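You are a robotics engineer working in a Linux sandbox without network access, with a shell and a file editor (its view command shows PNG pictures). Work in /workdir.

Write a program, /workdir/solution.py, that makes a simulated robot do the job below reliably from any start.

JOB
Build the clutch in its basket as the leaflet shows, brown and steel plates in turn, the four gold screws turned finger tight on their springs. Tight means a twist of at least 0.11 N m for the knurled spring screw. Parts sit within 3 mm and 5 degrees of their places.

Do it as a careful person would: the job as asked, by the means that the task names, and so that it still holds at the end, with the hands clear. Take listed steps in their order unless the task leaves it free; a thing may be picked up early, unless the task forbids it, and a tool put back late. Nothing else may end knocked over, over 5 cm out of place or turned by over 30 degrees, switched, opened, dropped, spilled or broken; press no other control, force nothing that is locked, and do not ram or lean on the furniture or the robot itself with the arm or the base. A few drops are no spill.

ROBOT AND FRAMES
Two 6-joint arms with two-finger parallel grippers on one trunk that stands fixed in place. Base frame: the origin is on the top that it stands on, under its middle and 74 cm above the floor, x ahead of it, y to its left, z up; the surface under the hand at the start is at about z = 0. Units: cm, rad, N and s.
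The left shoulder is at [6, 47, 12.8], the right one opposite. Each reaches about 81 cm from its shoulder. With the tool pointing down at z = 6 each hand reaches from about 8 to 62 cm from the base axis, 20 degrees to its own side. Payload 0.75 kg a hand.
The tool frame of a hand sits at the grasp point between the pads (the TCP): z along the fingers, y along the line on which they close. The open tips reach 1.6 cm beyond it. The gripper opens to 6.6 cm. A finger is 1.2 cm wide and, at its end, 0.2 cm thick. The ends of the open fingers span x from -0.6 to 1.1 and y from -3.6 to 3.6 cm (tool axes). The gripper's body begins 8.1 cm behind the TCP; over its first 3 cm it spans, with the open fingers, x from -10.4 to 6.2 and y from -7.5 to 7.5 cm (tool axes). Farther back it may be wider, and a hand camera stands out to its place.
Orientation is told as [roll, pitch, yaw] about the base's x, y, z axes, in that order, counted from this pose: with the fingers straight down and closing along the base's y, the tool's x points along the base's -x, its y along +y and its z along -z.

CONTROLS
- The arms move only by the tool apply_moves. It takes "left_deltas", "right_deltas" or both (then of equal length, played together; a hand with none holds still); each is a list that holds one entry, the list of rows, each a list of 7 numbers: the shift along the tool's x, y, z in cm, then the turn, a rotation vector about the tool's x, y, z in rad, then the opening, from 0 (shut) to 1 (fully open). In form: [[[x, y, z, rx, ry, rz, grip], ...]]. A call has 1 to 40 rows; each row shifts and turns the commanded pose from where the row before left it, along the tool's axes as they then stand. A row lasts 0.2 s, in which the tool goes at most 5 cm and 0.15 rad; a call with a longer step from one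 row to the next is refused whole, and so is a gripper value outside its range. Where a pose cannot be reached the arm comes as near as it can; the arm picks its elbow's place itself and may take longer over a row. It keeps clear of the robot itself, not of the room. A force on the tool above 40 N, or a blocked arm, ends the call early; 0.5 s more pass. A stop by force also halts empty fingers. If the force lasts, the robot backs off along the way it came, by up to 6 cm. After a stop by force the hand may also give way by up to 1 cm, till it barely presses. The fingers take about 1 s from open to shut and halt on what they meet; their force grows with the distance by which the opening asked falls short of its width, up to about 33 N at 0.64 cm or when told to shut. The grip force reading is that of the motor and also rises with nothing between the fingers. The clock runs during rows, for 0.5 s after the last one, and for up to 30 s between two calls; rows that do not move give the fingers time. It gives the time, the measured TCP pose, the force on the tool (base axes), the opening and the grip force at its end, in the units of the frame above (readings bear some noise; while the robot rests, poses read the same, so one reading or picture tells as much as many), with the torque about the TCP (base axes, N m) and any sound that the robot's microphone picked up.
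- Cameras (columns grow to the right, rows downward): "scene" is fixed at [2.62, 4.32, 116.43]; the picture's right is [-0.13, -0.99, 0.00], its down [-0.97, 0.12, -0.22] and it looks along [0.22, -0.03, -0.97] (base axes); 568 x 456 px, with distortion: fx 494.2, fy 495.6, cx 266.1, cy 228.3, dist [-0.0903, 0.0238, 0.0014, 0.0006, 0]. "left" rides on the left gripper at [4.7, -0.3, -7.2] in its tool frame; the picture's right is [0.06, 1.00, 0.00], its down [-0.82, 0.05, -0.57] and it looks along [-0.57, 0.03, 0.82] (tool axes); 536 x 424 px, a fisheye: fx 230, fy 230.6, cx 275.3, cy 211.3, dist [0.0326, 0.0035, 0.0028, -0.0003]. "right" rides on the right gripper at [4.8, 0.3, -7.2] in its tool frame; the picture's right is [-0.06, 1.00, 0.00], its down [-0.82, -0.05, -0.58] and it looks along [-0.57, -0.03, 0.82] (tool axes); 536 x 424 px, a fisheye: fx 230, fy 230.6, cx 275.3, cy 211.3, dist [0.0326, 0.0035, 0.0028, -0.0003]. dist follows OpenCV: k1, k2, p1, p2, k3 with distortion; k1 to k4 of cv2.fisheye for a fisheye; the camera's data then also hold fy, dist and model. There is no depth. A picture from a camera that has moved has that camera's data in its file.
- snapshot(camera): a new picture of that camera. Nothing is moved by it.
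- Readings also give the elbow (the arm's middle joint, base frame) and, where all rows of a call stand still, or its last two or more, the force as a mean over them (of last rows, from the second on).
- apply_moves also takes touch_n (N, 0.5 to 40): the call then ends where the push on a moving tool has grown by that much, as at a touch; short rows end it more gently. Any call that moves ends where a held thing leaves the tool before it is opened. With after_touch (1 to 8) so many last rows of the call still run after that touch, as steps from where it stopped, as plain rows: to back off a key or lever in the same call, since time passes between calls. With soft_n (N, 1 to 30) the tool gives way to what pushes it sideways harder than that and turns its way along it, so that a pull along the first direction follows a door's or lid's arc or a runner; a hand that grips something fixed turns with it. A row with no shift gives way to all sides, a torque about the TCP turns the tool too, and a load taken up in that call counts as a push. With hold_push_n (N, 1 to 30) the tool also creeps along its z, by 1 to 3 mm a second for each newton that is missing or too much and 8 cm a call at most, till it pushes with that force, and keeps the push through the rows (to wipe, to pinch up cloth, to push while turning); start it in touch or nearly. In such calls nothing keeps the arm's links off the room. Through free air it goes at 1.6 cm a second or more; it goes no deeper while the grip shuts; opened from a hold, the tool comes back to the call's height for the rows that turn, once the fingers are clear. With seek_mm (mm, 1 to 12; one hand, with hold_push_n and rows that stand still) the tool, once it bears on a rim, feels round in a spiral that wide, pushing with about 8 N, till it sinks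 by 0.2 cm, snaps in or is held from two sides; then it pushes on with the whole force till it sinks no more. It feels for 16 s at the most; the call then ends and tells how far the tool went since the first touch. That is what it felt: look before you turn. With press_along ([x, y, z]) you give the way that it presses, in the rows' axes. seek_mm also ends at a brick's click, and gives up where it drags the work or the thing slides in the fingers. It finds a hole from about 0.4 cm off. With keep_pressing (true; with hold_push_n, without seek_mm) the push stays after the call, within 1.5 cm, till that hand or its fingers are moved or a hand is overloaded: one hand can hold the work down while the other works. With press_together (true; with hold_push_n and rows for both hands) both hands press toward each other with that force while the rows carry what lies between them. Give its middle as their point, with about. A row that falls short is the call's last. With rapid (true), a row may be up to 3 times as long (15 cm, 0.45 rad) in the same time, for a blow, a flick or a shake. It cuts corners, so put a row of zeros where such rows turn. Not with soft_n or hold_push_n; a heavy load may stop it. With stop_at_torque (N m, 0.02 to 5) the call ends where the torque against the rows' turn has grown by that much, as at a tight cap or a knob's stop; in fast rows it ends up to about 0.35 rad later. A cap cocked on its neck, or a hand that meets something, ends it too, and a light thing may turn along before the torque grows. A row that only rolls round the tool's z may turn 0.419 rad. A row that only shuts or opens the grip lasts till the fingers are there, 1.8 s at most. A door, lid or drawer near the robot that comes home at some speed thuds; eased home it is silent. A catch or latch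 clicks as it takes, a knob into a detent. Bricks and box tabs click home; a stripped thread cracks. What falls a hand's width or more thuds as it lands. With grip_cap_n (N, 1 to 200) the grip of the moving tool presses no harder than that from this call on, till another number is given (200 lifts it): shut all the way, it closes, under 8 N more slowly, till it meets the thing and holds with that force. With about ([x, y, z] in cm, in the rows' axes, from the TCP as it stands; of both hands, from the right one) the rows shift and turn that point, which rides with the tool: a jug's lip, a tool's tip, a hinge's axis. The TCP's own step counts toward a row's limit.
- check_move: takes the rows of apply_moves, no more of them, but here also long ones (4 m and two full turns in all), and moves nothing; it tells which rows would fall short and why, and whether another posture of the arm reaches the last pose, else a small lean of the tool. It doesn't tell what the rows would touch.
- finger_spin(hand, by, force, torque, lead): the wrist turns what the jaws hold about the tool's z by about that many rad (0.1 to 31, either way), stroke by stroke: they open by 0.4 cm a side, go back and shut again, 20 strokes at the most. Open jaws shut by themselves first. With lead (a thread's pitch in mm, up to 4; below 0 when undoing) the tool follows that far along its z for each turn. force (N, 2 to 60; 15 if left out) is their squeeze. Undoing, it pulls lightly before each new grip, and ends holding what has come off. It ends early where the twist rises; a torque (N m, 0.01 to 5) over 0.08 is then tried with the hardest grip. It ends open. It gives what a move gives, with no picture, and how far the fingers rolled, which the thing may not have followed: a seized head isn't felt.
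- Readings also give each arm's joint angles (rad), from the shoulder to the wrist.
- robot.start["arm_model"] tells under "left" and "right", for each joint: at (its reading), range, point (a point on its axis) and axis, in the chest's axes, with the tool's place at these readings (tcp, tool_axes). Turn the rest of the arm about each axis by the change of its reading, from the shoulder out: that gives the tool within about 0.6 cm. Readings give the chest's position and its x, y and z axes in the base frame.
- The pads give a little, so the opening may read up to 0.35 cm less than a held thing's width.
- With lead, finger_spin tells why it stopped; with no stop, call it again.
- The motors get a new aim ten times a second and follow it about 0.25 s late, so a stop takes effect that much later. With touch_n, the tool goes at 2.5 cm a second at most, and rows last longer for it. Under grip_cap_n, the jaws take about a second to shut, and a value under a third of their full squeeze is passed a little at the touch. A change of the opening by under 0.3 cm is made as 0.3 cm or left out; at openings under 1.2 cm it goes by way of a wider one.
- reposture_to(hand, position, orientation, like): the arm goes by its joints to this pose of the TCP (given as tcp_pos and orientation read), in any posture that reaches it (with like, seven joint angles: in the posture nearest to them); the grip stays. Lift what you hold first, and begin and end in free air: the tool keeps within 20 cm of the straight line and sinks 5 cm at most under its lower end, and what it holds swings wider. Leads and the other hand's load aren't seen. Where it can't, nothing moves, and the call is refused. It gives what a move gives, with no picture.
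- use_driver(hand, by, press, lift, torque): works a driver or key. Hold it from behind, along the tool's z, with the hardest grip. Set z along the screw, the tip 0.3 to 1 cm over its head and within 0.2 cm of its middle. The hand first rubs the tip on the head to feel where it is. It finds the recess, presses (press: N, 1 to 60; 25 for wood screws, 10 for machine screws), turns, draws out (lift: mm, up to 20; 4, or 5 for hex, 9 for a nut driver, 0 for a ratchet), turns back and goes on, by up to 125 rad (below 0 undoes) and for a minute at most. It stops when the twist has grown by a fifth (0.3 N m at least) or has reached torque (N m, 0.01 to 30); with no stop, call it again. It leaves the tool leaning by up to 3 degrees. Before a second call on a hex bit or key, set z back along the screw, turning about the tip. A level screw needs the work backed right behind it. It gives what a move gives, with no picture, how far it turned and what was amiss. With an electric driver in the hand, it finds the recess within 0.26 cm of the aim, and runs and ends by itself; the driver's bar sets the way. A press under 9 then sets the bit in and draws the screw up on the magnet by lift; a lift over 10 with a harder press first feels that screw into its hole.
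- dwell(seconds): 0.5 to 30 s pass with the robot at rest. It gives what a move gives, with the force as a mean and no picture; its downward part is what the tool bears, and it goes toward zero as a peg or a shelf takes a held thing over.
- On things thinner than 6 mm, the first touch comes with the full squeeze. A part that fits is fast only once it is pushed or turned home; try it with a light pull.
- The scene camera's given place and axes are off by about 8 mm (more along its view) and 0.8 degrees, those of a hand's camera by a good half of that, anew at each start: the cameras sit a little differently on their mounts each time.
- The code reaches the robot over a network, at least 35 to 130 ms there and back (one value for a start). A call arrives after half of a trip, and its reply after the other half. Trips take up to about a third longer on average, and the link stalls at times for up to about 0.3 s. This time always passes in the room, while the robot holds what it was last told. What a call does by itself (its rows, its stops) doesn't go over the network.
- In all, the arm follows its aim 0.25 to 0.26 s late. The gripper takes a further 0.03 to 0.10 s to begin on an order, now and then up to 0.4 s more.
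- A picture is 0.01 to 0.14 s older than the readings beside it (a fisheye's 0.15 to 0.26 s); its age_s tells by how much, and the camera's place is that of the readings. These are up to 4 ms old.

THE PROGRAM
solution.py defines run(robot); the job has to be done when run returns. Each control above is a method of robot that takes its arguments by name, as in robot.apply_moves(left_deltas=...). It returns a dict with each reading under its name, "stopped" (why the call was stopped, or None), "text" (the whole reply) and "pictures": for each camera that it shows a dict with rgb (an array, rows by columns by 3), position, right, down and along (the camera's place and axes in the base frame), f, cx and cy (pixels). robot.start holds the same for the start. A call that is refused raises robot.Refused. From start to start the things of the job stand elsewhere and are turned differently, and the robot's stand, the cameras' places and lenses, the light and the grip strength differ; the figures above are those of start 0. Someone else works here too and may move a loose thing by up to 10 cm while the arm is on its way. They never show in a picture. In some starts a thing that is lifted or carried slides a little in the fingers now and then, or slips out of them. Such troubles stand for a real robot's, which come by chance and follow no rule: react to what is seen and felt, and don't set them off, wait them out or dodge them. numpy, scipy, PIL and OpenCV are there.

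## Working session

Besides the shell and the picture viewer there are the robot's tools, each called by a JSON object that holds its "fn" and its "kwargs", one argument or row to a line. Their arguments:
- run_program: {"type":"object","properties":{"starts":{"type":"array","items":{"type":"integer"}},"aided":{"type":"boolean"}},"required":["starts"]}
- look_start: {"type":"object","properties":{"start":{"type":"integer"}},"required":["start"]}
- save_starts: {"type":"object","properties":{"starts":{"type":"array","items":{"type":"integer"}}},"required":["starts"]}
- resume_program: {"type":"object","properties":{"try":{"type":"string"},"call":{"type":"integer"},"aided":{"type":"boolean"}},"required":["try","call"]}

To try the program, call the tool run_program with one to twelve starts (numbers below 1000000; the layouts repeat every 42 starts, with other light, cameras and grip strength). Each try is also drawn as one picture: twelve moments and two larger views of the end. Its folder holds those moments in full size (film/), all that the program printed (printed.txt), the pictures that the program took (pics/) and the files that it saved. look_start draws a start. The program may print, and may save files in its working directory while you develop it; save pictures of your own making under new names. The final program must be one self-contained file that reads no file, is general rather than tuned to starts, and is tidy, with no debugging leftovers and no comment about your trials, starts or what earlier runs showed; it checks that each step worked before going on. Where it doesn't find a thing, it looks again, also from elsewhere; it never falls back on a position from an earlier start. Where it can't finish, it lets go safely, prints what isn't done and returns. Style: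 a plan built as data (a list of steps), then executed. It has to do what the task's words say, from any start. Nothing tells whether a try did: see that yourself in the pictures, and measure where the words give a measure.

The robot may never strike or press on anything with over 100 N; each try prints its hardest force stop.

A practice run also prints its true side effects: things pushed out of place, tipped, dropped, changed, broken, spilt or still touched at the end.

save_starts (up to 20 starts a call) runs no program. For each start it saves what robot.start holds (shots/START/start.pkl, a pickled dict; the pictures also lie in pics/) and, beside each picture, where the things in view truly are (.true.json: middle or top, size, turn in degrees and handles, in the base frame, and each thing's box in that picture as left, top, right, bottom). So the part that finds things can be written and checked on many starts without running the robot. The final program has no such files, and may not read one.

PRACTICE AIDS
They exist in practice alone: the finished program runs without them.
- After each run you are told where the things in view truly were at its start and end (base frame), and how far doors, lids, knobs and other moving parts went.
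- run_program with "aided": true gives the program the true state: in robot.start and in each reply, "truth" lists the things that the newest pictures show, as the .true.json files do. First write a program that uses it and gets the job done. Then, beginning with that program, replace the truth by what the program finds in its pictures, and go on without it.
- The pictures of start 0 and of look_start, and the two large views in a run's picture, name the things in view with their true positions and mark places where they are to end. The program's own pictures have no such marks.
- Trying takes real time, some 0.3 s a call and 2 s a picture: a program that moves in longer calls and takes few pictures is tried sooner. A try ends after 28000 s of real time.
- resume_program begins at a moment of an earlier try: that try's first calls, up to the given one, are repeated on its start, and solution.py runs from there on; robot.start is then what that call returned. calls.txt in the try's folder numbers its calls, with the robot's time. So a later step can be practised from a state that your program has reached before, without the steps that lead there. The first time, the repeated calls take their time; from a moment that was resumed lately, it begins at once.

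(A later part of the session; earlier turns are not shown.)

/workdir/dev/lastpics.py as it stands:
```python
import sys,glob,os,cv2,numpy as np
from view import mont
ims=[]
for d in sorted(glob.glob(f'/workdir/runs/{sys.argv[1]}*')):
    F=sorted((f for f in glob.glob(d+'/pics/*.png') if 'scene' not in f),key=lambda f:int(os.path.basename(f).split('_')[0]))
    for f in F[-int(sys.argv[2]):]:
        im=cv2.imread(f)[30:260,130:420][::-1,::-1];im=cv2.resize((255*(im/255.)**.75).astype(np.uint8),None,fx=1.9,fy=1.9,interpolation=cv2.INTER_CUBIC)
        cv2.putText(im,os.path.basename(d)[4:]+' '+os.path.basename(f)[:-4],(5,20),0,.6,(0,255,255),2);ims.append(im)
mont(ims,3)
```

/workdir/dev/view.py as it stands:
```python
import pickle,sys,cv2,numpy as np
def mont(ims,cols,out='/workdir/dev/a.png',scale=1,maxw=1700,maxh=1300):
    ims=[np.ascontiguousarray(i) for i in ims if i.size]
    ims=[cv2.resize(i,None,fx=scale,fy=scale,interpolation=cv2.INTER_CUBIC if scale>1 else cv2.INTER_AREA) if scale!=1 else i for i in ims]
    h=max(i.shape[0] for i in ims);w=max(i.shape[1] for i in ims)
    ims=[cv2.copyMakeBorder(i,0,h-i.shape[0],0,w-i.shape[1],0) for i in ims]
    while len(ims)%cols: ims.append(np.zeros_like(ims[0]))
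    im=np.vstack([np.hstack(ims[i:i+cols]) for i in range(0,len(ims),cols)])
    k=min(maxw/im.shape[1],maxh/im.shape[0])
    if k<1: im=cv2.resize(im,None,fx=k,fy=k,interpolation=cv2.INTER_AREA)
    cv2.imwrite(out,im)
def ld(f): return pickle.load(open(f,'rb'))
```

```bash
cd /workdir; cat src/80_building.py src/90_plan.py src/60_planning.py
```

```text
# ---------------------------------------------------------------- working through the steps

class Builder(Tightener):
    MOST_SETBACKS = 12

    def __init__(self, robot, parts):
        super().__init__(robot, parts)
        self.failures = Counter()
        self.mishaps = Trouble, ValueError, robot.Refused

    def fetch(self, step):
        """Pick up a part for the step, or else a part that is in its way."""
        world = self.world
        if not any(thing.shape is step.part for thing in world.loose) and not self.find_again(step.part, world.clutch.pose[:3, 3]):
            raise Trouble(f"no {step.part.name} is to be seen")
        things = [thing for thing in world.loose if thing.shape is step.part]
        on_top = [thing for thing in things if thing.core[2] > 3]
        thing = min(on_top or things, key=lambda thing: apart(thing.pose, world.clutch.pose) + 30 * len(self.riders(thing)) + 15 * self.failures[thing])
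        self.examine(thing)
        for rider in self.riders(thing):
            self.examine(rider)
            if rider in self.riders(thing) and self.failures[rider] < 2:
                take = self.taking(rider, lambda arm, grip: 0.0 if any(True for _ in self.layings(arm, rider.shape, grip.pose, grip.width)) else np.inf)[1]
                if take:
                    self.failures[rider] += 1
                    return self.pick(rider, take)
        self.failures[thing] += 1
        take = self.route(step, thing)[2]
        if take:
            return self.pick(thing, take)
        hangs = isinstance(step.part, Ring) and apart(thing.pose, world.clutch.pose) < 1
        take = self.touching(thing)[1] if hangs else None
        if take is None:
            raise Trouble(f"the {step.part.name} cannot be gripped where it lies")
        self.drag_round(thing, take)

    def pass_on(self, arm, step):
        """Bring the part in a hand one stage nearer to its seat."""
        part, grip_pose = arm.load.shape, inverse(arm.held)
        if part is step.part:
            cost, turn = self.placing(arm, step, grip_pose, arm.opening)
            if cost < 10 + 4 * self.failures[arm.load] and arm.attempts < 2:
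                arm.attempts += 1
                return self.insert(arm, step, turn)
            if isinstance(part, SmallPart) and grip_pose[2, 2] > -0.5:
                way = self.meeting(arm, grip_pose, arm.opening, self.final_grips(self.other(arm), step))[1]
                if way:
                    return self.hand_over(arm, *way)
            pose = self.laying(arm, step, grip_pose, arm.opening)
            if pose is not None:
                return self.put_down(arm, pose)
        self.put_aside(arm)

    def put_aside(self, arm):
        pose = next(self.layings(arm, arm.load.shape, inverse(arm.held), arm.opening), None)
        if pose is None:
            raise Trouble(f"there is no place for the {arm.load.shape.name}")
        self.put_down(arm, pose)

    def advance(self, step):
        """Do the next thing that the step needs; tells whether it is done."""
        laden = [arm for arm in self.arms if arm.load]
        if isinstance(step, LookOver):
            self.look_over()
        elif isinstance(step, Tighten):
            self.tighten(step)
        elif self.unchecked:
            self.confirm(step)
        elif laden:
            self.pass_on(laden[0], step)
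            return False
        else:
            self.fetch(step)
            return False
        return True

    def recover(self, step):
        """Get the hands into free air, and find again what they have lost; it may have dropped into its seat."""
        for arm in self.arms:
            arm.relax()
            if arm.load and arm.opening < 0.15:
                thing = arm.load
                thing.pose = arm.tool @ arm.held
                if thing.shape is step.part and apart(thing.pose, self.world.clutch.pose @ step.at(0)) < 5:
                    self.unchecked = thing
                else:
                    self.lost.append(thing)
                arm.let_go(2)
            if self.room_at(arm, [arm.angles])[0] < 1.5:
                with suppress(Trouble):
                    self.rise(arm, 4)
        while self.lost:
            thing = self.lost[-1]
            if not self.find_again(thing.shape, thing.core) and isinstance(thing.shape, Plate):
                self.unchecked = thing
            self.lost.pop()

    def carry_out(self, step):
        self.setbacks, troubled = 0, False
        for _ in range(60):
            try:
                if troubled:
                    troubled = False
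                    self.recover(step)
                if self.advance(step):
                    return
            except self.mishaps as trouble:
                self.setbacks, troubled = self.setbacks + 1, True
                print(f"{step.name}: {trouble}")
                if self.setbacks > self.MOST_SETBACKS:
                    break
        raise Trouble(f"gave up on {step.name}")

    def clear_hands(self):
        for arm in self.arms:
            for action in (self.put_aside if arm.load and arm.opening > 0.15 else None, self.park):
                try:
                    if action:
                        action(arm)
                except self.mishaps as trouble:
                    print(f"clearing the {arm.side} hand: {trouble}")
# ---------------------------------------------------------------- the plan

RING_RELEASES = (6.5, 6.9, 7.0, 7.1, 7.2)
PLAN = [
    LookOver("looking the table over"),
    Insert("first brown plate", BROWN, (0, 0, 4.7), BASKET_TOP, RING_RELEASES, 0.1),
    Insert("first steel plate", STEEL, (0, 0, 5.0), BASKET_TOP, RING_RELEASES, 0.1),
    Insert("second brown plate", BROWN, (0, 0, 5.2), BASKET_TOP, RING_RELEASES, 0.1),
    Insert("second steel plate", STEEL, (0, 0, 5.5), BASKET_TOP, RING_RELEASES, 0.1),
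    Insert("third brown plate", BROWN, (0, 0, 5.7), BASKET_TOP, RING_RELEASES, 0.1),
    Insert("lifter", LIFTER, (0, 0, 4.6), SHAFT_TOP, (4.9, 5.2), 0.06),
    Insert("pressure plate", PRESSURE_PLATE, (0, 0, 6.0), POST_TOP, (6.3, 7.0, 7.6), 0.07),
    *(Insert(f"spring {k}", SPRING, (*post, 6.85), POST_TOP, (7.3, 7.8), 0.07, slack=0.55, cant=0.22) for k, post in enumerate(POSTS, 1)),
    *(step for k, post in enumerate(POSTS, 1) for step in (
        Insert(f"screw {k}", SCREW, (*post, 9.88), POST_TOP + 1.1, (9.88,), 0.06, slant=0.5, slack=0.18),
        Tighten(f"tightening screw {k}", post, 9.28, 0.11)))]


def run(robot):
    builder = Builder(robot, [step.part for step in PLAN if isinstance(step, Insert)])
    to_do = list(PLAN)
    try:
        while to_do:
            builder.carry_out(to_do[0])
            to_do.pop(0)
    except Trouble as trouble:
        print(f"Stopped: {trouble}. Not done: {', '.join(step.name for step in to_do)}.")
    finally:
        builder.clear_hands()
# ---------------------------------------------------------------- choosing grips and routes

APPROACH, LET_GO, HOVER, OVER_ALL = 3.5, 0.7, 0.5, 11.2
STROKE, LAST_STROKE, THREAD, AROUND_HEAD, BEARING_TWIST = 5.2, 1.6, 0.1, 3.0, 0.035


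@dataclass(eq=False)
class LookOver:
    """Calibrate the arms and find what is on the table."""
    name: str


@dataclass(eq=False)
class Insert:
    """Put a part in.

    seat is its origin's place in the clutch, entry the height at which it meets its guide, releases the heights to let go at.
    play is how well it must be lined up, slant how far the hand may lean; slack and cant say how high and aslant it may be let go.
    """
    name: str
    part: Part
    seat: tuple
    entry: float
    releases: tuple
    play: float
    slant: float = 0.95
    slack: float = 0.3
    cant: float = 0.12

    def at(self, z):
        return shift(*self.seat[:2], z)

    @property
    def over(self):
        return OVER_ALL - self.part.lowest(np.eye(4))


@dataclass(eq=False)
class Tighten:
    """Turn the screw on a post down to a height, until it takes more than a twist."""
    name: str
    post: tuple
    tight: float
    twist: float

    def at(self, z):
        return shift(*self.post, z)


@dataclass
class Take:
    arm: Arm
    grip: Grip
    pose: np.ndarray
    opening: float


def cheapest(options, surcharge, most=np.inf):
    """Of (cost, choice) pairs, the best once surcharge(choice), a costly (cost, result), is added."""
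    best = (np.inf, None)
    for count, (cost, choice) in enumerate(sorted(options, key=lambda option: option[0])):
        if cost + 0.25 >= best[0] or count >= most:
            break
        more, result = surcharge(choice)
        if cost + more < best[0]:
            best = (cost + more, result)
    return best


def slope(tool):
    return np.pi - lean(tool)


def backed(tool, by):
    return tool @ shift(0, 0, -by)


class Planner(Lookout):
    """Each method gives the cost of the best way and that way; the cost is infinite where there is none."""

    def crowding(self, arm, tool, opening, on_table=False, wanted=0.6):
        """What it costs that the hand comes near to things; on_table lets the fingers touch the table."""
        angles = arm.solve(tool)
        if angles is None:
            return np.inf
        balls = (fingers(opening) + HAND_BODY).moved(tool) + Balls.at(arm.linkage.forearm(angles), 5.5).moved(arm.foot)
        gaps = self.world.gaps(balls, floor=-wanted * on_table * (balls.radii == 0)).min(1)
        return np.inf if gaps.min() < wanted / 15 else 3 * np.sum(ramp(gaps, wanted, 0) ** 2)

    def awkwardness(self, arm, tool, steepest=1.0):
        return arm.strain(tool) + 2 * slope(tool) ** 2 + self.noise() if slope(tool) < steepest else np.inf

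    def releasing(self, arm, step, grip_pose, width):
        """The height at which to let the part go; the farther it falls, the likelier it is to catch."""
        return cheapest([(0.7 * k ** 1.5, z) for k, z in enumerate(step.releases)],
                        lambda z: (self.crowding(arm, self.world.clutch.pose @ step.at(z) @ grip_pose, width + LET_GO), z))

    def placing(self, arm, step, grip_pose, width):
        """The turn of the part in its seat."""
        def tool(turn, z):
            return self.world.clutch.pose @ step.at(z) @ turn @ grip_pose

        def surcharge(turn):
            way_down = arm.strain(tool(turn, step.over)) / 3 + self.crowding(arm, tool(turn, step.entry + 1.5), width)
            return way_down + (way_down < np.inf and self.releasing(arm, step, turn @ grip_pose, width)[0]), turn

        return cheapest([(self.awkwardness(arm, tool(turn, step.entry), step.slant), turn) for turn in step.part.symmetries], surcharge)

    def takes(self, thing, grips):
        arms = [arm for arm in self.arms if arm.range_to(thing.core) < 80]
        return [Take(arm, grip, turn @ grip.pose, grip.width + 1.6) for arm in arms for grip in grips for turn in thing.shape.symmetries]

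    def taking(self, thing, onward, most=np.inf):
        """How to pick a thing up; onward(arm, grip) is the cost of what is to follow, which is asked at most so often."""
        onward = cache(onward)

        def surcharge(take):
            arm, grip, tool = take.arm, take.grip, thing.pose @ take.pose

            def nearness(opening):
                cost = sum(self.crowding(arm, backed(tool, back), opening, grip.on_table) / (1 + back) for back in (0, 1.2, APPROACH))
                shutting = (self.crowding(arm, tool, width, grip.on_table) for width in np.arange(opening - 0.5, grip.width + 0.05, -0.5))
                return cost if cost < np.inf and max(shutting) < np.inf else np.inf, replace(take, opening=opening)

            if grip.on_table and carry(tool, TIP)[2] > 0.25 or onward.cache_info().misses >= most:
                return np.inf, None
            cost, best = cheapest([(cost, grip.width + gap) for cost, gap in ((0, 1.6), (0.8, 1.0), (3, 0.6))], nearness)
            return (cost + onward(arm, grip) if best else cost), best

        takes = self.takes(thing, thing.shape.grips)
        with self.world.without(thing):
            return cheapest([(take.grip.cost + self.awkwardness(take.arm, thing.pose @ take.pose), take) for take in takes], surcharge)

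    def touching(self, thing):
        """How to set the shut fingers on a ring's band, where it is highest."""
        def cost(take):
            tool = thing.pose @ take.pose
            return take.grip.cost + self.awkwardness(take.arm, tool) + 8 * (thing.core - carry(tool, TIP))[2]

        with self.world.without(thing):
            return cheapest([(cost(take), take) for take in self.takes(thing, thing.shape.touches)],
                            lambda take: (self.crowding(take.arm, thing.pose @ take.pose, 0), take))

    def final_grips(self, arm, step):
        """The best grips with which an arm can put the part in."""
        grips = sorted((grip for grip in step.part.grips if grip.upper), key=lambda grip: grip.cost)
        costs = ((grip.cost + self.placing(arm, step, grip.pose, grip.width)[0], grip) for grip in grips)
        return sorted(islice((entry for entry in costs if entry[0] < np.inf), 5), key=lambda entry: entry[0])[:2]

    def meeting(self, giver, grip_pose, width, final_grips):
        """Where the giver is to hold out the part, and how the other arm takes it."""
        taker, holding = self.other(giver), (fingers(width + 1) + HAND_BODY).moved(grip_pose)
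        takes = []
        for (cost, grip), turn in product(final_grips, np.arange(8) * np.pi / 4):
            pose = yawed(turn + np.arctan2(-grip_pose[0, 1], grip_pose[1, 1])) @ grip.pose
            hand = fingers(grip.width + 1.8) + HAND_BODY
            gap = min(np.min(holding.distance(hand.moved(backed(pose, back)).centres) - hand.radii) for back in (0, 2))
            if gap > 0.3:
                takes.append((cost + 2 * ramp(gap, 1.0, 0.3), Take(taker, grip, pose, grip.width + 1.8)))

        def room(arm, tool, opening):
            return self.crowding(arm, tool, opening, wanted=6) + self.crowding(arm, backed(tool, 6), opening, wanted=6)

        def surcharge(pose):
            cost, take = cheapest([(cost + taker.strain(pose @ take.pose), take) for cost, take in takes],
                                  lambda take: (room(taker, pose @ take.pose, take.opening), take), 3)
            return cost + room(giver, pose @ grip_pose, width) if take else cost, (pose, take)

        toward = np.sign(taker.shoulder[1]) * np.pi / 2
        turns = [rot((toward + turn) * Z) @ rot((np.pi / 2 - rise) * Y) @ rot(roll * Z)
                 for turn in both_ways(0.4, 0.8) for rise in (0, 0.5, 1.0) for roll in np.arange(8) * np.pi / 4] if takes else []
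        poses = [frame(turn, place) for turn in turns for place in lattice((20, 30, 40), (-10, 0, 10), (17, 24)).reshape(-1, 3)]
        least = min((cost for cost, _ in takes), default=0)
        cost, way = cheapest([(giver.strain(pose @ grip_pose) + 0.06 * pose[2, 3] + (apart(pose, self.world.clutch.pose) < 8) + least + self.noise(), pose)
                              for pose in poses], surcharge, 150)
        return cost - least, way

    def direct(self, step, thing):
        return self.taking(thing, lambda arm, grip: self.placing(arm, step, grip.pose, grip.width)[0] if grip.upper else np.inf)

    def hand_to_hand(self, step, thing):
        if not isinstance(thing.shape, SmallPart):
            return np.inf, None
        onward = cache(lambda arm: min((cost for cost, _ in self.final_grips(self.other(arm), step)), default=np.inf))
        return self.taking(thing, lambda arm, grip: np.inf if grip.upper else onward(arm))

    def layings(self, arm, part, grip_pose, width):
        """Free places on the table for a held part, the handiest for both arms first."""
        spots = lattice(np.arange(9, 54, 3), np.arange(-42, 43, 3), [0.8]).reshape(-1, 3)
        free = self.world.gaps(Balls.at(spots, part.solids[0].radius + 2))[1:].min(0)
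        options = []
        for rank, stance in enumerate(part.stances):
            posture = min((frame(rot(stance * Y)) @ turn for turn in part.symmetries), key=lambda posture: slope(posture @ grip_pose))
            posture = frame(at=-carry(posture, part.core) * [1, 1, 0] - part.lowest(posture) * Z) @ posture
            if slope(posture @ grip_pose) < 0.95:
                options += [(0.15 * max(each.range_to(spot) for each in self.arms) + 3 * rank + ramp(room, 2, 0) + self.noise(), spot, posture)
                            for spot, room in zip(spots, free) if room > 0]
        used = []
        for _, spot, posture in sorted(options, key=lambda option: option[0])[:150]:
            if all(np.linalg.norm(spot - earlier) > 5 for earlier in used):
                poses = [shift(*spot[:2], 0) @ yawed(turn) @ posture for turn in np.arange(12) * np.pi / 6]
                cost, pose = cheapest([(self.awkwardness(arm, pose @ grip_pose), pose) for pose in poses], lambda pose: (
                    sum(self.crowding(arm, backed(shift(0, 0, 0.2) @ pose @ grip_pose, back), width + 1.4, True, 1.5) for back in (0, APPROACH)), pose))
                if cost < 8:
                    used.append(spot)
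                    yield pose

    def laying(self, arm, step, grip_pose, width):
        """A place on the table from which the part can go on to its seat."""
        for pose in islice(self.layings(arm, step.part, grip_pose, width), 5):
            thing = Thing(step.part, pose)
            if self.direct(step, thing)[0] < 16 or self.hand_to_hand(step, thing)[0] < 16:
                return pose
        return None

    def by_the_table(self, step, thing):
        return self.taking(thing, lambda arm, grip: np.inf if self.laying(arm, step, grip.pose, grip.width) is None else 0.0, 6)

    def route(self, step, thing):
        """The cost, the kind of route and how to pick the thing up."""
        best = (np.inf, None, None)
        for kind, toll in ((self.direct, 0), (self.hand_to_hand, 8), (self.by_the_table, 14)):
            if toll + 2 < best[0]:
                cost, take = kind(step, thing)
                best = min(best, (cost + toll, kind, take), key=lambda way: way[0])
        return best
```

```bash
cd /workdir; cat src/20_shapes.py src/10_camera.py | head -360; cat dev/lib.py; cat dev/xl.py
```

```text
# ---------------------------------------------------------------- shapes

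def flanks(eye, radius, low, high, count, centre=(0, 0)):
    """The two side lines of an upright cylinder's outline as seen from eye; none where it is seen end on."""
    toward = eye[:2] - centre
    spread = np.arccos(min(0.999, radius / (np.linalg.norm(toward) + 1e-9)))
    right, left = (centre + radius * np.array([np.cos(a), np.sin(a)])
                   for a in np.arctan2(toward[1], toward[0]) + np.array([spread, -spread]))
    count *= int(spread > 0.85)
    return line((*right, low), (*right, high), count) + line((*left, high), (*left, low), count)


def wire_ring(eye, radius, wire, z, way):
    """The outline of a ring of round wire, on its upper (way 1) or lower (way -1) side: the outer and the inner part."""
    ring = arc(radius, z, 28) + arc(radius, z, 28).reversed()
    out = unit(np.cross(ring.directions, eye - ring.points))
    edges, outer = Edges(ring.points + wire * out, ring.directions), (out * ring.points)[:, :2].sum(1) > 0
    return edges.where((way * out[:, 2] > 0) & outer), edges.where((way * out[:, 2] > 0.3) & ~outer)


def beyond(*overshoots):
    """Signed distance to a body, from how far a point lies past it along each of its axes."""
    return np.sqrt(sum(np.maximum(over, 0) ** 2 for over in overshoots)) + np.minimum(np.maximum.reduce(overshoots), 0)


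@dataclass
class Tube:
    radius: float
    low: float
    high: float
    bore: float = 0.0
    centre: tuple = (0, 0)

    @property
    def size(self):
        return np.hypot(np.hypot(*self.centre) + self.radius, max(abs(self.low), abs(self.high)))

    def distance(self, points):
        radius = np.hypot(points[..., 0] - self.centre[0], points[..., 1] - self.centre[1])
        across = np.maximum(radius - self.radius, self.bore - radius) if self.bore else radius - self.radius
        return beyond(across, np.maximum(points[..., 2] - self.high, self.low - points[..., 2]))

    def rim(self, eye, z, count):
        edges = arc(self.radius, z, count, centre=self.centre)
        return edges if eye[2] > z else edges.reversed()

    def edges(self, eye, count):
        """The rims and the side lines."""
        sides = flanks(eye, self.radius, self.low, self.high, max(3, count // 4), self.centre)
        return self.rim(eye, self.high, count) + self.rim(eye, self.low, count) + sides

    def thin_edges(self, eye, count):
        """From afar the rims of a thin disc run together, and only that of the face in view shows."""
        face, back = (self.high, self.low) if eye[2] > self.high else (self.low, self.high)
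        if (self.high - self.low) * np.hypot(*eye[:2]) / np.sum((eye - face * Z) ** 2) < 0.009:
            return self.rim(eye, face, count)
        return self.rim(eye, face, count) + self.rim(eye, back, count)


@dataclass
class Lugs(Tube):
    """Pieces of a tube, set evenly round its axis; half is half the width of one."""
    folds: int = 1
    phase: float = 0.0
    half: float = 0.5

    def distance(self, points):
        angle = wrapped(np.arctan2(points[..., 1], points[..., 0]) - self.phase, 2 * np.pi / self.folds)
        return np.maximum(super().distance(points), np.hypot(points[..., 0], points[..., 1]) * np.abs(angle) - self.half)


@dataclass
class Block:
    centre: tuple
    half: tuple

    @property
    def size(self):
        return np.linalg.norm(np.abs(self.centre) + self.half)

    @property
    def high(self):
        return self.centre[2] + self.half[2]

    def distance(self, points):
        return beyond(*np.moveaxis(np.abs(points - self.centre) - self.half, -1, 0))

    def top(self, spacing):
        """The edges of the upper face."""
        corners = [np.add(self.centre, np.multiply(self.half, (x, y, 1))) for x, y in ((1, -1), (1, 1), (-1, 1), (-1, -1))]
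        return joined([line(a, b, max(2, int(np.linalg.norm(b - a) / spacing)), min(0.3, 0.3 / np.linalg.norm(b - a)))
                       for a, b in zip(corners, corners[1:] + corners[:1])])


@dataclass
class Balls:
    centres: np.ndarray
    radii: np.ndarray

    def __add__(self, other):
        return Balls(np.vstack([self.centres, other.centres]), np.r_[self.radii, other.radii])

    @classmethod
    def at(cls, centres, radius=0.0):
        return cls(np.array(centres, float).reshape(-1, 3), np.full(np.size(centres) // 3, float(radius)))

    @property
    def size(self):
        return np.max(np.linalg.norm(self.centres, axis=1) + self.radii)

    def moved(self, pose):
        return Balls(carry(pose, self.centres), self.radii)

    def distance(self, points):
        return (cdist(points.reshape(-1, 3), self.centres) - self.radii).min(1).reshape(points.shape[:-1])


class Shape:
    """A body made of solids, with the edges by which a picture shows its pose."""
    solids = ()

    def __init__(self, *solids):
        self.solids = solids or self.solids
        self.size = max(solid.size for solid in self.solids)

    def distance(self, points):
        return np.minimum.reduce([solid.distance(points) for solid in self.solids])

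    def inside(self, points):
        return self.distance(points) < -0.03


@dataclass(eq=False)
class Thing:
    shape: Shape
    pose: np.ndarray

    @property
    def core(self):
        return carry(self.pose, self.shape.core)

    @property
    def rims(self):
        return carry(self.pose, self.shape.hull.centres)

    def distance(self, points):
        return self.shape.distance(carry(inverse(self.pose), points))


RAY_STEPS = np.r_[np.arange(0.15, 3, 0.09), np.arange(3, 16, 0.2), np.arange(16, 50, 0.8)]


def unhidden(eye, points, things):
    """Which points none of the things hides from eye."""
    seen = np.ones(len(points), bool)
    for thing in things:
        local, start = carry(inverse(thing.pose), points), carry(inverse(thing.pose), eye)
        toward = unit(start - local)
        nearest = np.maximum(-(local * toward).sum(1), 0)
        doubtful = seen & (np.linalg.norm(local + toward * nearest[:, None], axis=1) < thing.shape.size)
        if doubtful.any():
            steps = RAY_STEPS[RAY_STEPS < min(nearest[doubtful].max() + thing.shape.size, np.linalg.norm(start - local, axis=1).min())]
            seen[doubtful] = ~thing.shape.inside(local[doubtful, None] + toward[doubtful, None] * steps[:, None]).any(1)
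    return seen


def in_sight(view, points, things):
    return view.sees(points) & unhidden(view.eye, points, things)


def outline_of(shape, others=(), groups=slice(None)):
    def outline(view, pose):
        things = [Thing(shape, pose), *others]
        return [(edges.where(in_sight(view, carry(pose, edges.points), things)), judge)
                for edges, judge in shape.edges(carry(inverse(pose), view.eye))[groups]]
    return outline
# ---------------------------------------------------------------- pictures

class View:
    """A hand camera's picture with the place from which it was taken."""

    def __init__(self, picture, pose, white=(1, 1, 1)):
        self.pose = pose
        self.focal = np.array([picture["f"], picture.get("fy", picture["f"])])
        self.middle = np.array([picture["cx"], picture["cy"]])
        self.lens = np.array(picture["dist"], float)[:4]
        self.rgb = cv2.GaussianBlur(np.minimum(picture["rgb"] * np.float32(white), np.float32(255 * min(white))), (0, 0), 0.6)
        self.field = self.clear = self.tool = self.angles = self.opening = None
        self.layers = {}

    @property
    def eye(self):
        return self.pose[:3, 3]

    def stretch(self, angle):
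        square = angle * angle
        k = self.lens
        return 1 + square * (k[0] + square * (k[1] + square * (k[2] + square * k[3])))

    def project(self, points):
        local = (np.asarray(points, float) - self.eye) @ self.pose[:3, :3]
        radius = np.hypot(local[..., 0], local[..., 1]) + 1e-12
        angle = np.arctan2(radius, local[..., 2])
        return local[..., :2] * (angle * self.stretch(angle) / radius)[..., None] * self.focal + self.middle

    def rays(self, pixels):
        flat = (np.asarray(pixels, float) - self.middle) / self.focal
        bent = np.hypot(flat[..., 0], flat[..., 1]) + 1e-12
        angle = bent
        for _ in range(6):
            angle = bent / self.stretch(angle)
        local = np.concatenate([flat * (np.sin(angle) / bent)[..., None], np.cos(angle)[..., None]], -1)
        return local @ self.pose[:3, :3].T

    def at_height(self, pixels, z):
        rays = self.rays(pixels)
        return self.eye + rays * ((z - self.eye[2]) / np.minimum(rays[..., 2], -1e-3))[..., None]

    def sample(self, image, pixels, smooth=cv2.INTER_LINEAR):
        flat = np.asarray(pixels, np.float32).reshape(-1, 2)
        grid = np.zeros((len(flat) // 256 + 1, 256, 2), np.float32)
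        grid.reshape(-1, 2)[:len(flat)] = flat
        values = cv2.remap(image, grid, None, smooth).reshape((-1,) + image.shape[2:])
        return values[:len(flat)].reshape(np.shape(pixels)[:-1] + image.shape[2:])

    def shows(self, colour, pixels):
        """How much of a colour the picture has at the pixels."""
        if colour not in self.layers:
            self.layers[colour] = colour(self.rgb).astype(np.float32)
        return self.sample(self.layers[colour], pixels)

    def sees(self, points):
        pixels = self.project(points)
        between = np.abs((points - self.tool[:3, 3]) @ self.tool[:3, 1]) < self.opening / 2 + 0.15
        return np.where(between, self.sample(self.field, pixels), self.sample(self.clear, pixels)) > 0.5


@dataclass
class Edges:
    """Points on a model's edges; seen from outside, the body lies to the left of the direction."""
    points: np.ndarray
    directions: np.ndarray

    def __add__(self, other):
        return Edges(np.vstack([self.points, other.points]), np.vstack([self.directions, other.directions]))

    def __len__(self):
        return len(self.points)

    def where(self, keep):
        return Edges(self.points[keep], self.directions[keep])

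    def moved(self, pose):
        return Edges(carry(pose, self.points), self.directions @ pose[:3, :3].T)

    def reversed(self):
        return Edges(self.points, -self.directions)

    def mirrored(self):
        return self + Edges(self.points * [1, -1, 1], self.directions * [-1, 1, -1])

    def around(self, count, phase=0.0):
        return joined([self.moved(yawed(phase + 2 * np.pi * k / count)) for k in range(count)])


def joined(pieces):
    return Edges(np.vstack([e.points for e in pieces]), np.vstack([e.directions for e in pieces]))


def line(a, b, count, margin=0.12):
    a, b = np.array(a, float), np.array(b, float)
    return Edges(a + np.linspace(margin, 1 - margin, count)[:, None] * (b - a), np.tile(unit(b - a), (count, 1)))


def arc(radius, z, count, half=np.pi, centre=(0, 0)):
    angle = half * (2 * (np.arange(count) + 0.5) / count - 1)
    c, s = np.cos(angle), np.sin(angle)
    return Edges(np.c_[centre[0] + radius * c, centre[1] + radius * s, np.full(count, z)], np.c_[-s, c, 0 * c])


def edge_normals(view, edges):
    """The edges' pixels, and there the unit vectors along the edge and out of the body."""
    pixels = view.project(edges.points)
    along = unit(view.project(edges.points + 0.01 * edges.directions) - pixels)
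    return pixels, along, along[:, ::-1] * [-1, 1]


def find_edges(view, edges, reach, judge=None):
    """Search across each model edge for the picture's edge; judge(inner, outer) rates the colours beside it."""
    pixels, along, out = edge_normals(view, edges)
    steps = np.arange(-reach - 2.5, reach + 2.51, 0.5)
    across = pixels[:, None] + out[:, None] * steps[:, None]
    profile = sum(view.sample(view.rgb, across + side * along[:, None], cv2.INTER_CUBIC) for side in (-1, 0, 1)) / 3
    slope = np.linalg.norm(profile[:, 5:-3] - profile[:, 3:-5], axis=2)
    before, here, after = slope[:, :-2], slope[:, 1:-1], slope[:, 2:]
    steps = steps[5:-5]
    score = np.minimum(here, 25) * ((here > before) & (here >= after) & (here > 3.5))
    if judge is not None:
        score = score * judge(profile[:, 1:-9], profile[:, 9:-1])
    rows, best = np.arange(len(pixels)), (score * np.exp(-0.8 * (steps / reach) ** 2)).argmax(1)
    before, here, after = before[rows, best], here[rows, best], after[rows, best]
    offset = steps[best] + np.clip(0.25 * (before - after) / np.minimum(before - 2 * here + after, -1e-6), -0.3, 0.3)
    return pixels + out * offset[:, None], out, np.clip(score[rows, best] / 12, 0, 1)


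@dataclass
class Fit:
    pose: np.ndarray
    support: float
    count: int
    covariance: np.ndarray

    @property
    def spread(self):
        return np.sqrt(np.diag(self.covariance))


def fit_edges(views, outline, pose, sigma, reaches, prior=None):
    """Refine a pose so that outline(view, pose), a list of (edges, judge), meets the pictures' edges.

    sigma is the uncertainty of the prior pose: shifts along and turns about its own axes.
    """
    prior = pose if prior is None else prior
    stiffness = np.diag(1 / np.square(sigma))
    normal, support, count = stiffness, 0.0, 0
    for reach in reaches:
        found = [(view, edges.points, *find_edges(view, edges.moved(pose), reach, judge))
                 for view in views for edges, judge in outline(view, pose) if len(edges)]
        if not found:
            return Fit(pose, 0.0, 0, np.diag(np.square(sigma)))
        trust = np.concatenate([entry[4] for entry in found])

        def misses(trial):
            return np.concatenate([((view.project(carry(trial, points)) - seen) * out).sum(1)
                                   for view, points, seen, out, _ in found])

        miss = misses(pose)
        slopes = np.stack([(misses(pose @ nudge(step)) - miss) / 1e-4 for step in 1e-4 * np.eye(6)], 1)
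        step, off = np.zeros(6), difference(prior, pose)
        for width in np.geomspace(max(reach, 1.0), max(reach / 5, 0.35), 5):
            weight = trust / (1 + ((miss + slopes @ step) / width) ** 2) / max(0.6, reach / 3) ** 2
            normal = slopes.T @ (slopes * weight[:, None]) + stiffness
            step = -np.linalg.solve(normal, slopes.T @ (weight * miss) + stiffness @ off)
        pose = pose @ nudge(step)
        count = len(trust)
        support = float(np.mean((trust > 0.25) & (np.abs(miss + slopes @ step) < 0.9)))
    return Fit(pose, support, count, np.linalg.inv(normal))


import glob,pickle,sys,json,time
sys.path.insert(0,'/workdir/dev')
from view import mont,ld
for _f in sorted(glob.glob(__import__('os').environ.get('SRC','/workdir/src')+'/*.py')): exec(compile(open(_f).read(),_f,'exec'),globals())
np.set_printoptions(precision=3,suppress=True,linewidth=160)
def read_tool(r,h): return frame(Rotation.from_euler('xyz',r[h+'_orientation']).as_matrix()@np.diag([-1.,1,-1]),r[h+'_tcp_pos'])
def read_cam(p): return frame(squared_up(np.array([p['right'],p['down'],p['along']]).T),p['position'])
def overlay(v,pts,sc=3,pad=12,gam=.8,cols=((0,255,0),(255,0,255),(0,255,255),(255,255,0))):
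    im=cv2.resize((255*np.clip(v.rgb[:,:,::-1]/255.,0,1)**gam).astype(np.uint8),None,fx=sc,fy=sc,interpolation=cv2.INTER_CUBIC)
    if not isinstance(pts,list): pts=[pts]
    al=[]
    for k,P in enumerate(pts):
        if not len(P): continue
        uv=v.project(P);al.append(uv)
        for p in (uv+.5)*sc-.5: cv2.circle(im,tuple(np.round(p).astype(int)),1,cols[k%len(cols)],-1)
    if pad is None or not al: return im[::-1,::-1]
    uv=np.vstack(al);a=np.maximum((uv.min(0)-pad)*sc,0).astype(int);b=((uv.max(0)+pad)*sc).astype(int)
    return im[a[1]:b[1],a[0]:b[0]][::-1,::-1]
def unpack(r):
    if isinstance(r,str): return r
    r=dict(r)
    if r.get('pictures'): r['pictures']={k:{**p,'rgb':cv2.imdecode(p['rgb'],-1)} for k,p in r['pictures'].items()}
    return r
class EndOfReplay(BaseException): pass
class Replay:
    class Refused(Exception): pass
    def __init__(s,d,stop=None):
        d=sorted(glob.glob(f'/workdir/runs/{d}*'))[0] if '/' not in d else d
        st,s.log=ld(d+'/rec.pkl'); s.start=unpack(st); s.i=0; s.stop=stop; s.truth=s.start.get('truth'); s.t=0; s.dir=d
    def __getattr__(s,name):
        def call(**kw):
            if s.i>=len(s.log) or s.i==s.stop: raise EndOfReplay()
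            n,k,r=s.log[s.i]
            if n!=name or (k.keys()!=kw.keys()) or k.get('camera')!=kw.get('camera'): raise EndOfReplay(f'diverged at {s.i}: {n} vs {name}')
            s.i+=1
            if isinstance(r,str): raise s.Refused(r)
            s.t=r.get('t',s.t)
            if r.get('truth'): s.truth=r['truth']
            return unpack(r)
        return call
def bgr(v,gam=.8): return (255*np.clip(v.rgb[::-1,::-1,::-1]/255.,0,1)**gam).astype(np.uint8)
def load_views(d):
    out={}
    for k,x in ld(sorted(glob.glob(f'/workdir/runs/{d}*'))[0]+'/views.pkl').items():
        v=View.__new__(View);v.__dict__.update(x);v.layers={};v.rgb=v.rgb.astype(np.float32);v.clear=v.field=v.clear.astype(np.float32);v.opening=0;out[k]=v
    return out
def ortho(v,x0,x1,y0,y1,z,res=.05,gam=.8):
    g=np.stack(np.meshgrid(np.arange(x1,x0,-res),np.arange(y1,y0,-res),[z],indexing='ij'),-1)[:,:,0]
    im=v.sample(v.rgb,v.project(g),cv2.INTER_CUBIC);return (255*np.clip(im[:,:,::-1]/255.,0,1)**gam).astype(np.uint8)
exec(open('/workdir/dev/xbase.py').read());exec(open('/workdir/dev/xexp.py').read())
NAMED={p.name:p for p in PARTS};NAMED.update(Clutch=CLUTCH,Rest=REST,Rack=RACK,Leaflet=LEAFLET)
class Run:
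    def __init__(s,d):
        s.dir=sorted(glob.glob(f'/workdir/runs/{d}*'))[0];s.meta=ld(s.dir+'/meta.pkl');s.start,s.log=ld(s.dir+'/rec.pkl')
        from truth import things
        s.s=int(s.dir.split('start')[1].split('_')[0])%42;br=[t['centre'] for t in things(s.s) if 'brown' in t['name']]
        c=[p for n,p,_ in s.meta[-1]['things'] if n=='Clutch'][0];s.clutch=c;c=c@yawed(wrapped(heading(c),np.pi/2)-heading(c));s.W=c@shift(-min(t[0] for t in br)-4.5,19-min(t[1] for t in br),0)
    def view(s,i):
        m=s.meta[i];r=s.log[m['call']][2] if m['call']>=0 and s.log[m['call']][0]=='snapshot' else s.start
        v=View(unpack(r)['pictures'][m['side']],m['pose'],m['white']);v.tool,v.angles=m['tool'],m['angles'];mask_hand(v,v.tool,m['opening']);v.m=m;v.index=i;return v
    def things(s,i,built=None): return [Thing(NAMED[n],p) for n,p,b in s.meta[i]['things'] if n in NAMED and built in(None,b)]
    def truth(s,i,part,near):
        T=truths(part,s.meta[i]['truth']);t=min(T,key=lambda t:np.linalg.norm(carry(s.W,t['centre'])-near));return carry(s.W,t['centre']),t
def pts(v,part,pose,others=()): return np.vstack([carry(pose,e.points) for e,_ in outline_of(part,others)(v,pose)])
def crop(v,centre,P,half=45,sc=4,gam=.7,mask=False):
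    im=overlay(v,P,sc,None,gam)[::-1,::-1]
    if mask: im=im.copy();im[...,2][cv2.resize(v.clear,None,fx=sc,fy=sc)<.5]+=40
    c=(v.project(centre)*sc).astype(int);h=half*sc
    im=cv2.copyMakeBorder(np.ascontiguousarray(im),h,h,h,h,0);return im[c[1]:c[1]+2*h,c[0]:c[0]+2*h][::-1,::-1]
# ---- dev logging hooks
import os,traceback,copy
LOG=open('log.txt','w',buffering=1);META=[];CUR={}
def log(*a): print(f'[{len(REC.log)+CUR.get("off",0)} v{len(META)-1}]',*a,file=LOG)
def hook(cls,name,after=None,before=None):
    f=getattr(cls,name)
    def g(s,*a,**k):
        pre=before(s,*a,**k) if before else None
        r=f(s,*a,**k)
        if after: after(s,r,pre,*a,**k)
        return r
    setattr(cls,name,g)
def s6(d): return '('+' '.join(f'{x:.1f}' for x in d[:3]*10)+' mm|'+' '.join(f'{x:.1f}' for x in np.degrees(d[3:]))+')'
def TW():
    B=CUR['B'];c=B.world.clutch.pose;c=c@yawed(wrapped(heading(c),np.pi/2)-heading(c))
    if 'O' not in CUR:
        import json;s=int(os.getcwd().split('start')[-1].split('/')[0].split('_')[0])%42;T={}
        for cam in['scene','left','right']:
            for t in json.load(open(f'/workdir/shots/{s}/pics/000_{cam}.true.json'))['things']: T[t['name'],tuple(t['centre'])]=t
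        br=[t['centre'] for t in T.values() if 'brown' in t['name']];CUR['O']=shift(-min(t[0] for t in br)-4.5,19-min(t[1] for t in br),0)
    return c@CUR['O']
def vs_truth(part,pose):
    T=truths(part) if REC.truth else []
    if not T: return ''
    m=HEIGHT[part]/2*Z;W=TW();t=min(T,key=lambda t:np.linalg.norm(carry(W,t['centre'])-carry(pose,m)))
    return f"truth err {np.round((carry(pose,m)-carry(W,t['centre']))*10,1)} tilt {t['tilt']}/{np.degrees(lean(pose)):.0f} yaw {t['yaw']:.0f}"
def _view(s,v,pre):
    B=CUR.get('B')
    META.append(dict(call=len(REC.log)-1,side=s.side,pose=v.pose,tool=v.tool,angles=v.angles,white=s.white,opening=s.opening,held=s.held,load=s.load and s.load.shape.name,truth=REC.truth,
        things=B and [(getattr(t.shape,'name',type(t.shape).__name__),t.pose.copy(),t in B.world.built) for t in B.world.things]));v.index=len(META)-1
hook(Arm,'look',_view)
FITS=[]
_fe=fit_edges
def fit_edges(*a,**k):
    f=_fe(*a,**k);FITS.append(f);del FITS[:-40];return f
_rf=refit
RF=[]
def refit(view,thing,*a):
    f=_rf(view,thing,*a);RF.append(f);META[view.index].setdefault('fits',[]).append((thing.shape.name,thing.pose,f.pose,f.support));return f
_lo=locate
def locate(views,part,guess,others,finely=True):
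    r=_lo(views,part,guess,others,finely)
    if finely: log('locate',part.name,np.round(carry(r[0],part.core),1),'score %.2f'%r[1],vs_truth(part,r[0]));META[-1]['located']=(part.name,r[0])
    return r
_ff=find_fallen
def find_fallen(views,part,low,high,others):
    r=_ff(views,part,low,high,others);META[-1]['fallen']=(part.name,[v.index for v in views],low,high,r)
    log('fallen',part.name,len(views),'views','score %.2f'%r[1],*([] if r[0] is None else [np.round(carry(inverse(CUR['B'].world.clutch.pose)@r[0],part.core),1),vs_truth(part,r[0])]))
    return r
def clr(*a,**k): RF.clear()
def sups(): return (' '.join(f'{f.support:.2f}' for f in RF) if len(RF)<9 else f'[{len(RF)}] max {max(f.support for f in RF):.2f}')+f' n{RF[0].count}'
hook(Lookout,'note_parts',lambda s,r,p,*a:log('loose',[(t.shape.name[:6],*np.round(t.core,1).tolist()) for t in s.world.loose if t.shape in a[3]],'fixtures',[type(t.shape).__name__ for t in s.world.fixtures[3:]]))
hook(Handler,'spot',lambda s,r,p,arm,t,*d:log('spot',s6(difference(p,t.pose)),sups(),vs_truth(t.shape,t.pose)),lambda s,arm,t,*d:(clr(),t.pose)[1])
hook(Handler,'grasp',lambda s,r,p,t,k:log('grasp',k.arm.side,'w',k.arm.opening,'of',round(k.grip.width,2),'miss',s6(difference(t.pose@k.pose,k.arm.tool))))
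hook(Handler,'check_hold',lambda s,r,p,arm,v:log('hold',s6(difference(inverse(p)@frame(at=PAD),inverse(arm.held)@frame(at=PAD))),'w',arm.opening,sups(),vs_truth(arm.load.shape,arm.tool@arm.held)),lambda s,arm,v:(clr(),arm.held)[1])
hook(Handler,'pick',None,lambda s,t,k:log('PICK',t.shape.name,k.arm.side,np.round(t.core,1),'slope %.2f'%slope(t.pose@k.pose),'upper',k.grip.upper,'table',k.grip.on_table,'open',round(k.opening,1)))
hook(Handler,'hand_over',None,lambda s,g,p,k:log('HAND OVER at',np.round(p[:3,3]),'axis',np.round(p[:3,2],1)))
hook(Handler,'put_down',None,lambda s,a,p:log('PUT DOWN at',np.round(p[:3,3],1),'lean %.2f'%lean(p)))
def _sc(s,r,p,v,*m):
    META[v.index]['clutch']=r;CUR['c']=r;a=[a for a in s.arms if a.load]
    log(' clutch',s6(difference(s.world.clutch.pose,r)),'%.2f/%.2f n%d'%(FITS[-2].support,FITS[-1].support,FITS[-1].count),*(['part at',s6(difference(r@CUR['step'].at(0),a[0].tool@a[0].held))] if a else []))
hook(Fitter,'sight_clutch',lambda s,r,p,v,*m,**k:_sc(s,r,p,v))
hook(Fitter,'insert',None,lambda s,a,st,turn:(CUR.update(turn=turn),log('INSERT',a.side,'slope %.2f'%slope(st.at(0)@turn@inverse(a.held)))))
hook(Fitter,'lower',lambda s,r,*a:log('lowered',r))
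hook(Fitter,'settled',lambda s,r,p,v,st,least:log('settled',r is not None and s6(difference(st.at(st.seat[2]),r)),sups(),r is not None and vs_truth(st.part,s.world.clutch.pose@r)),clr)
hook(Arm,'press',lambda s,r,p,*a,**k:log('press',s6(difference(p,s.tool)),REC.log[-2][2]['stopped'] and REC.log[-2][2]['stopped'][28:70]),lambda s,*a,**k:s.tool)
def _yaw(arm):
    S=[t for t in truths(SCREW) if t['centre'][2]>8] if REC.truth else []
    return min(S,key=lambda t:np.linalg.norm(carry(TW(),t['centre'])-carry(arm.tool,TIP)))['yaw'] if S else 0
hook(Tightener,'stroke',lambda s,r,p,arm,pose,*a,**k:log('stroke made %d res %d tw %.2f'%(np.degrees(r[0]),r[1],r[2]),'turned',int((p-_yaw(arm)+40)%360-40),'gf',max(l[2][arm.side+'_gripper_force'] for l in REC.log[-4:]),'off',np.round((carry(arm.tool,TIP)-carry(pose,TIP))*10,1),arm.reply.get('sound') or ''),lambda s,arm,*a,**k:_yaw(arm))
hook(Arm,'anchor',lambda s,r,p:p[0] or (s.anchored and np.abs(carry(s.tool,TIP)-p[1]).max()<.15) or log('anchor',s.side,s.anchored,'moved',np.round((carry(s.tool,TIP)-p[1])*10,1)),lambda s:(s.anchored,carry(s.tool,TIP)))
def _mv(s,r,p,pose,within=.3,tries=3,*a,**k):
    if tries>1: MOVES.append((within,tries,len(REC.log)-p,r))
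MOVES=[]
hook(Arm,'move',_mv,lambda *a,**k:len(REC.log))
hook(Planner,'route',lambda s,r,p,*a:log('route',round(r[0],1),r[1] and r[1].__name__))
def _co(s,step):
    CUR['step']=step;n=len(REC.log)+CUR.get('off',0);log('=====',step.name,'t',REC.t,'cpu',round(_time.process_time()))
    save_state(f'state{PLAN.index(step):02d}_{n}.pkl',s)
hook(Builder,'carry_out',None,_co)
_T=Trouble.__init__
def _ti(s,m): _T(s,m);log('TROUBLE',m,'in',[f.name for f in traceback.extract_stack()[-6:-1]],sups() if RF else '')
Trouble.__init__=_ti
_bi=Builder.__init__
def _b(s,*a): _bi(s,*a);CUR['B']=s
Builder.__init__=_b
_run0=run
def run(robot):
    try:
        if RESUME:
            f,last=RESUME;f=__import__('glob').glob(f'/workdir/runs/{f}*')[0];B=CUR['B']=load_state(f,robot);k=int(f.split('state')[1][:2]);CUR['off']=int(f.split('_')[-1][:-4])
            for a in B.arms: a.note(robot.start)
            try:
                for step in PLAN[k:last]: B.carry_out(step)
            except Trouble as t: print('STOP',t)
            B.clear_hands()
        else: _run0(robot)
    finally:
        pickle.dump(META,open('meta.pkl','wb'));log('END t',REC.t,'moves',len(MOVES),'calls/move %.2f'%np.mean([m[2] for m in MOVES]),'missed',sum(not m[3] for m in MOVES));print('t',REC.t,'MB',__import__('resource').getrusage(0).ru_maxrss//1024)
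RESUME=None
```

```bash
cd /workdir/dev; python lastpics.py 054_start39181 6; ls ../runs | tail -30; df -h /workdir | tail -1
```

```text
048_start32077
048_start32372
048_start32668
049_start32964
049_start33260
049_start33557
049_start33810
049_start34105
049_start34400
050_start34697
050_start34993
050_start35290
050_start35594
050_start35896
050_start36201
051_start35290
052_start35290
052_start5009
053_start36500
053_start36801
053_start37096
053_start37391
053_start37690
053_start37991
054_start38290
054_start38589
054_start38884
054_start39181
054_start39478
054_start39775
/dev/vda        252G   20G   63G  24% /
```

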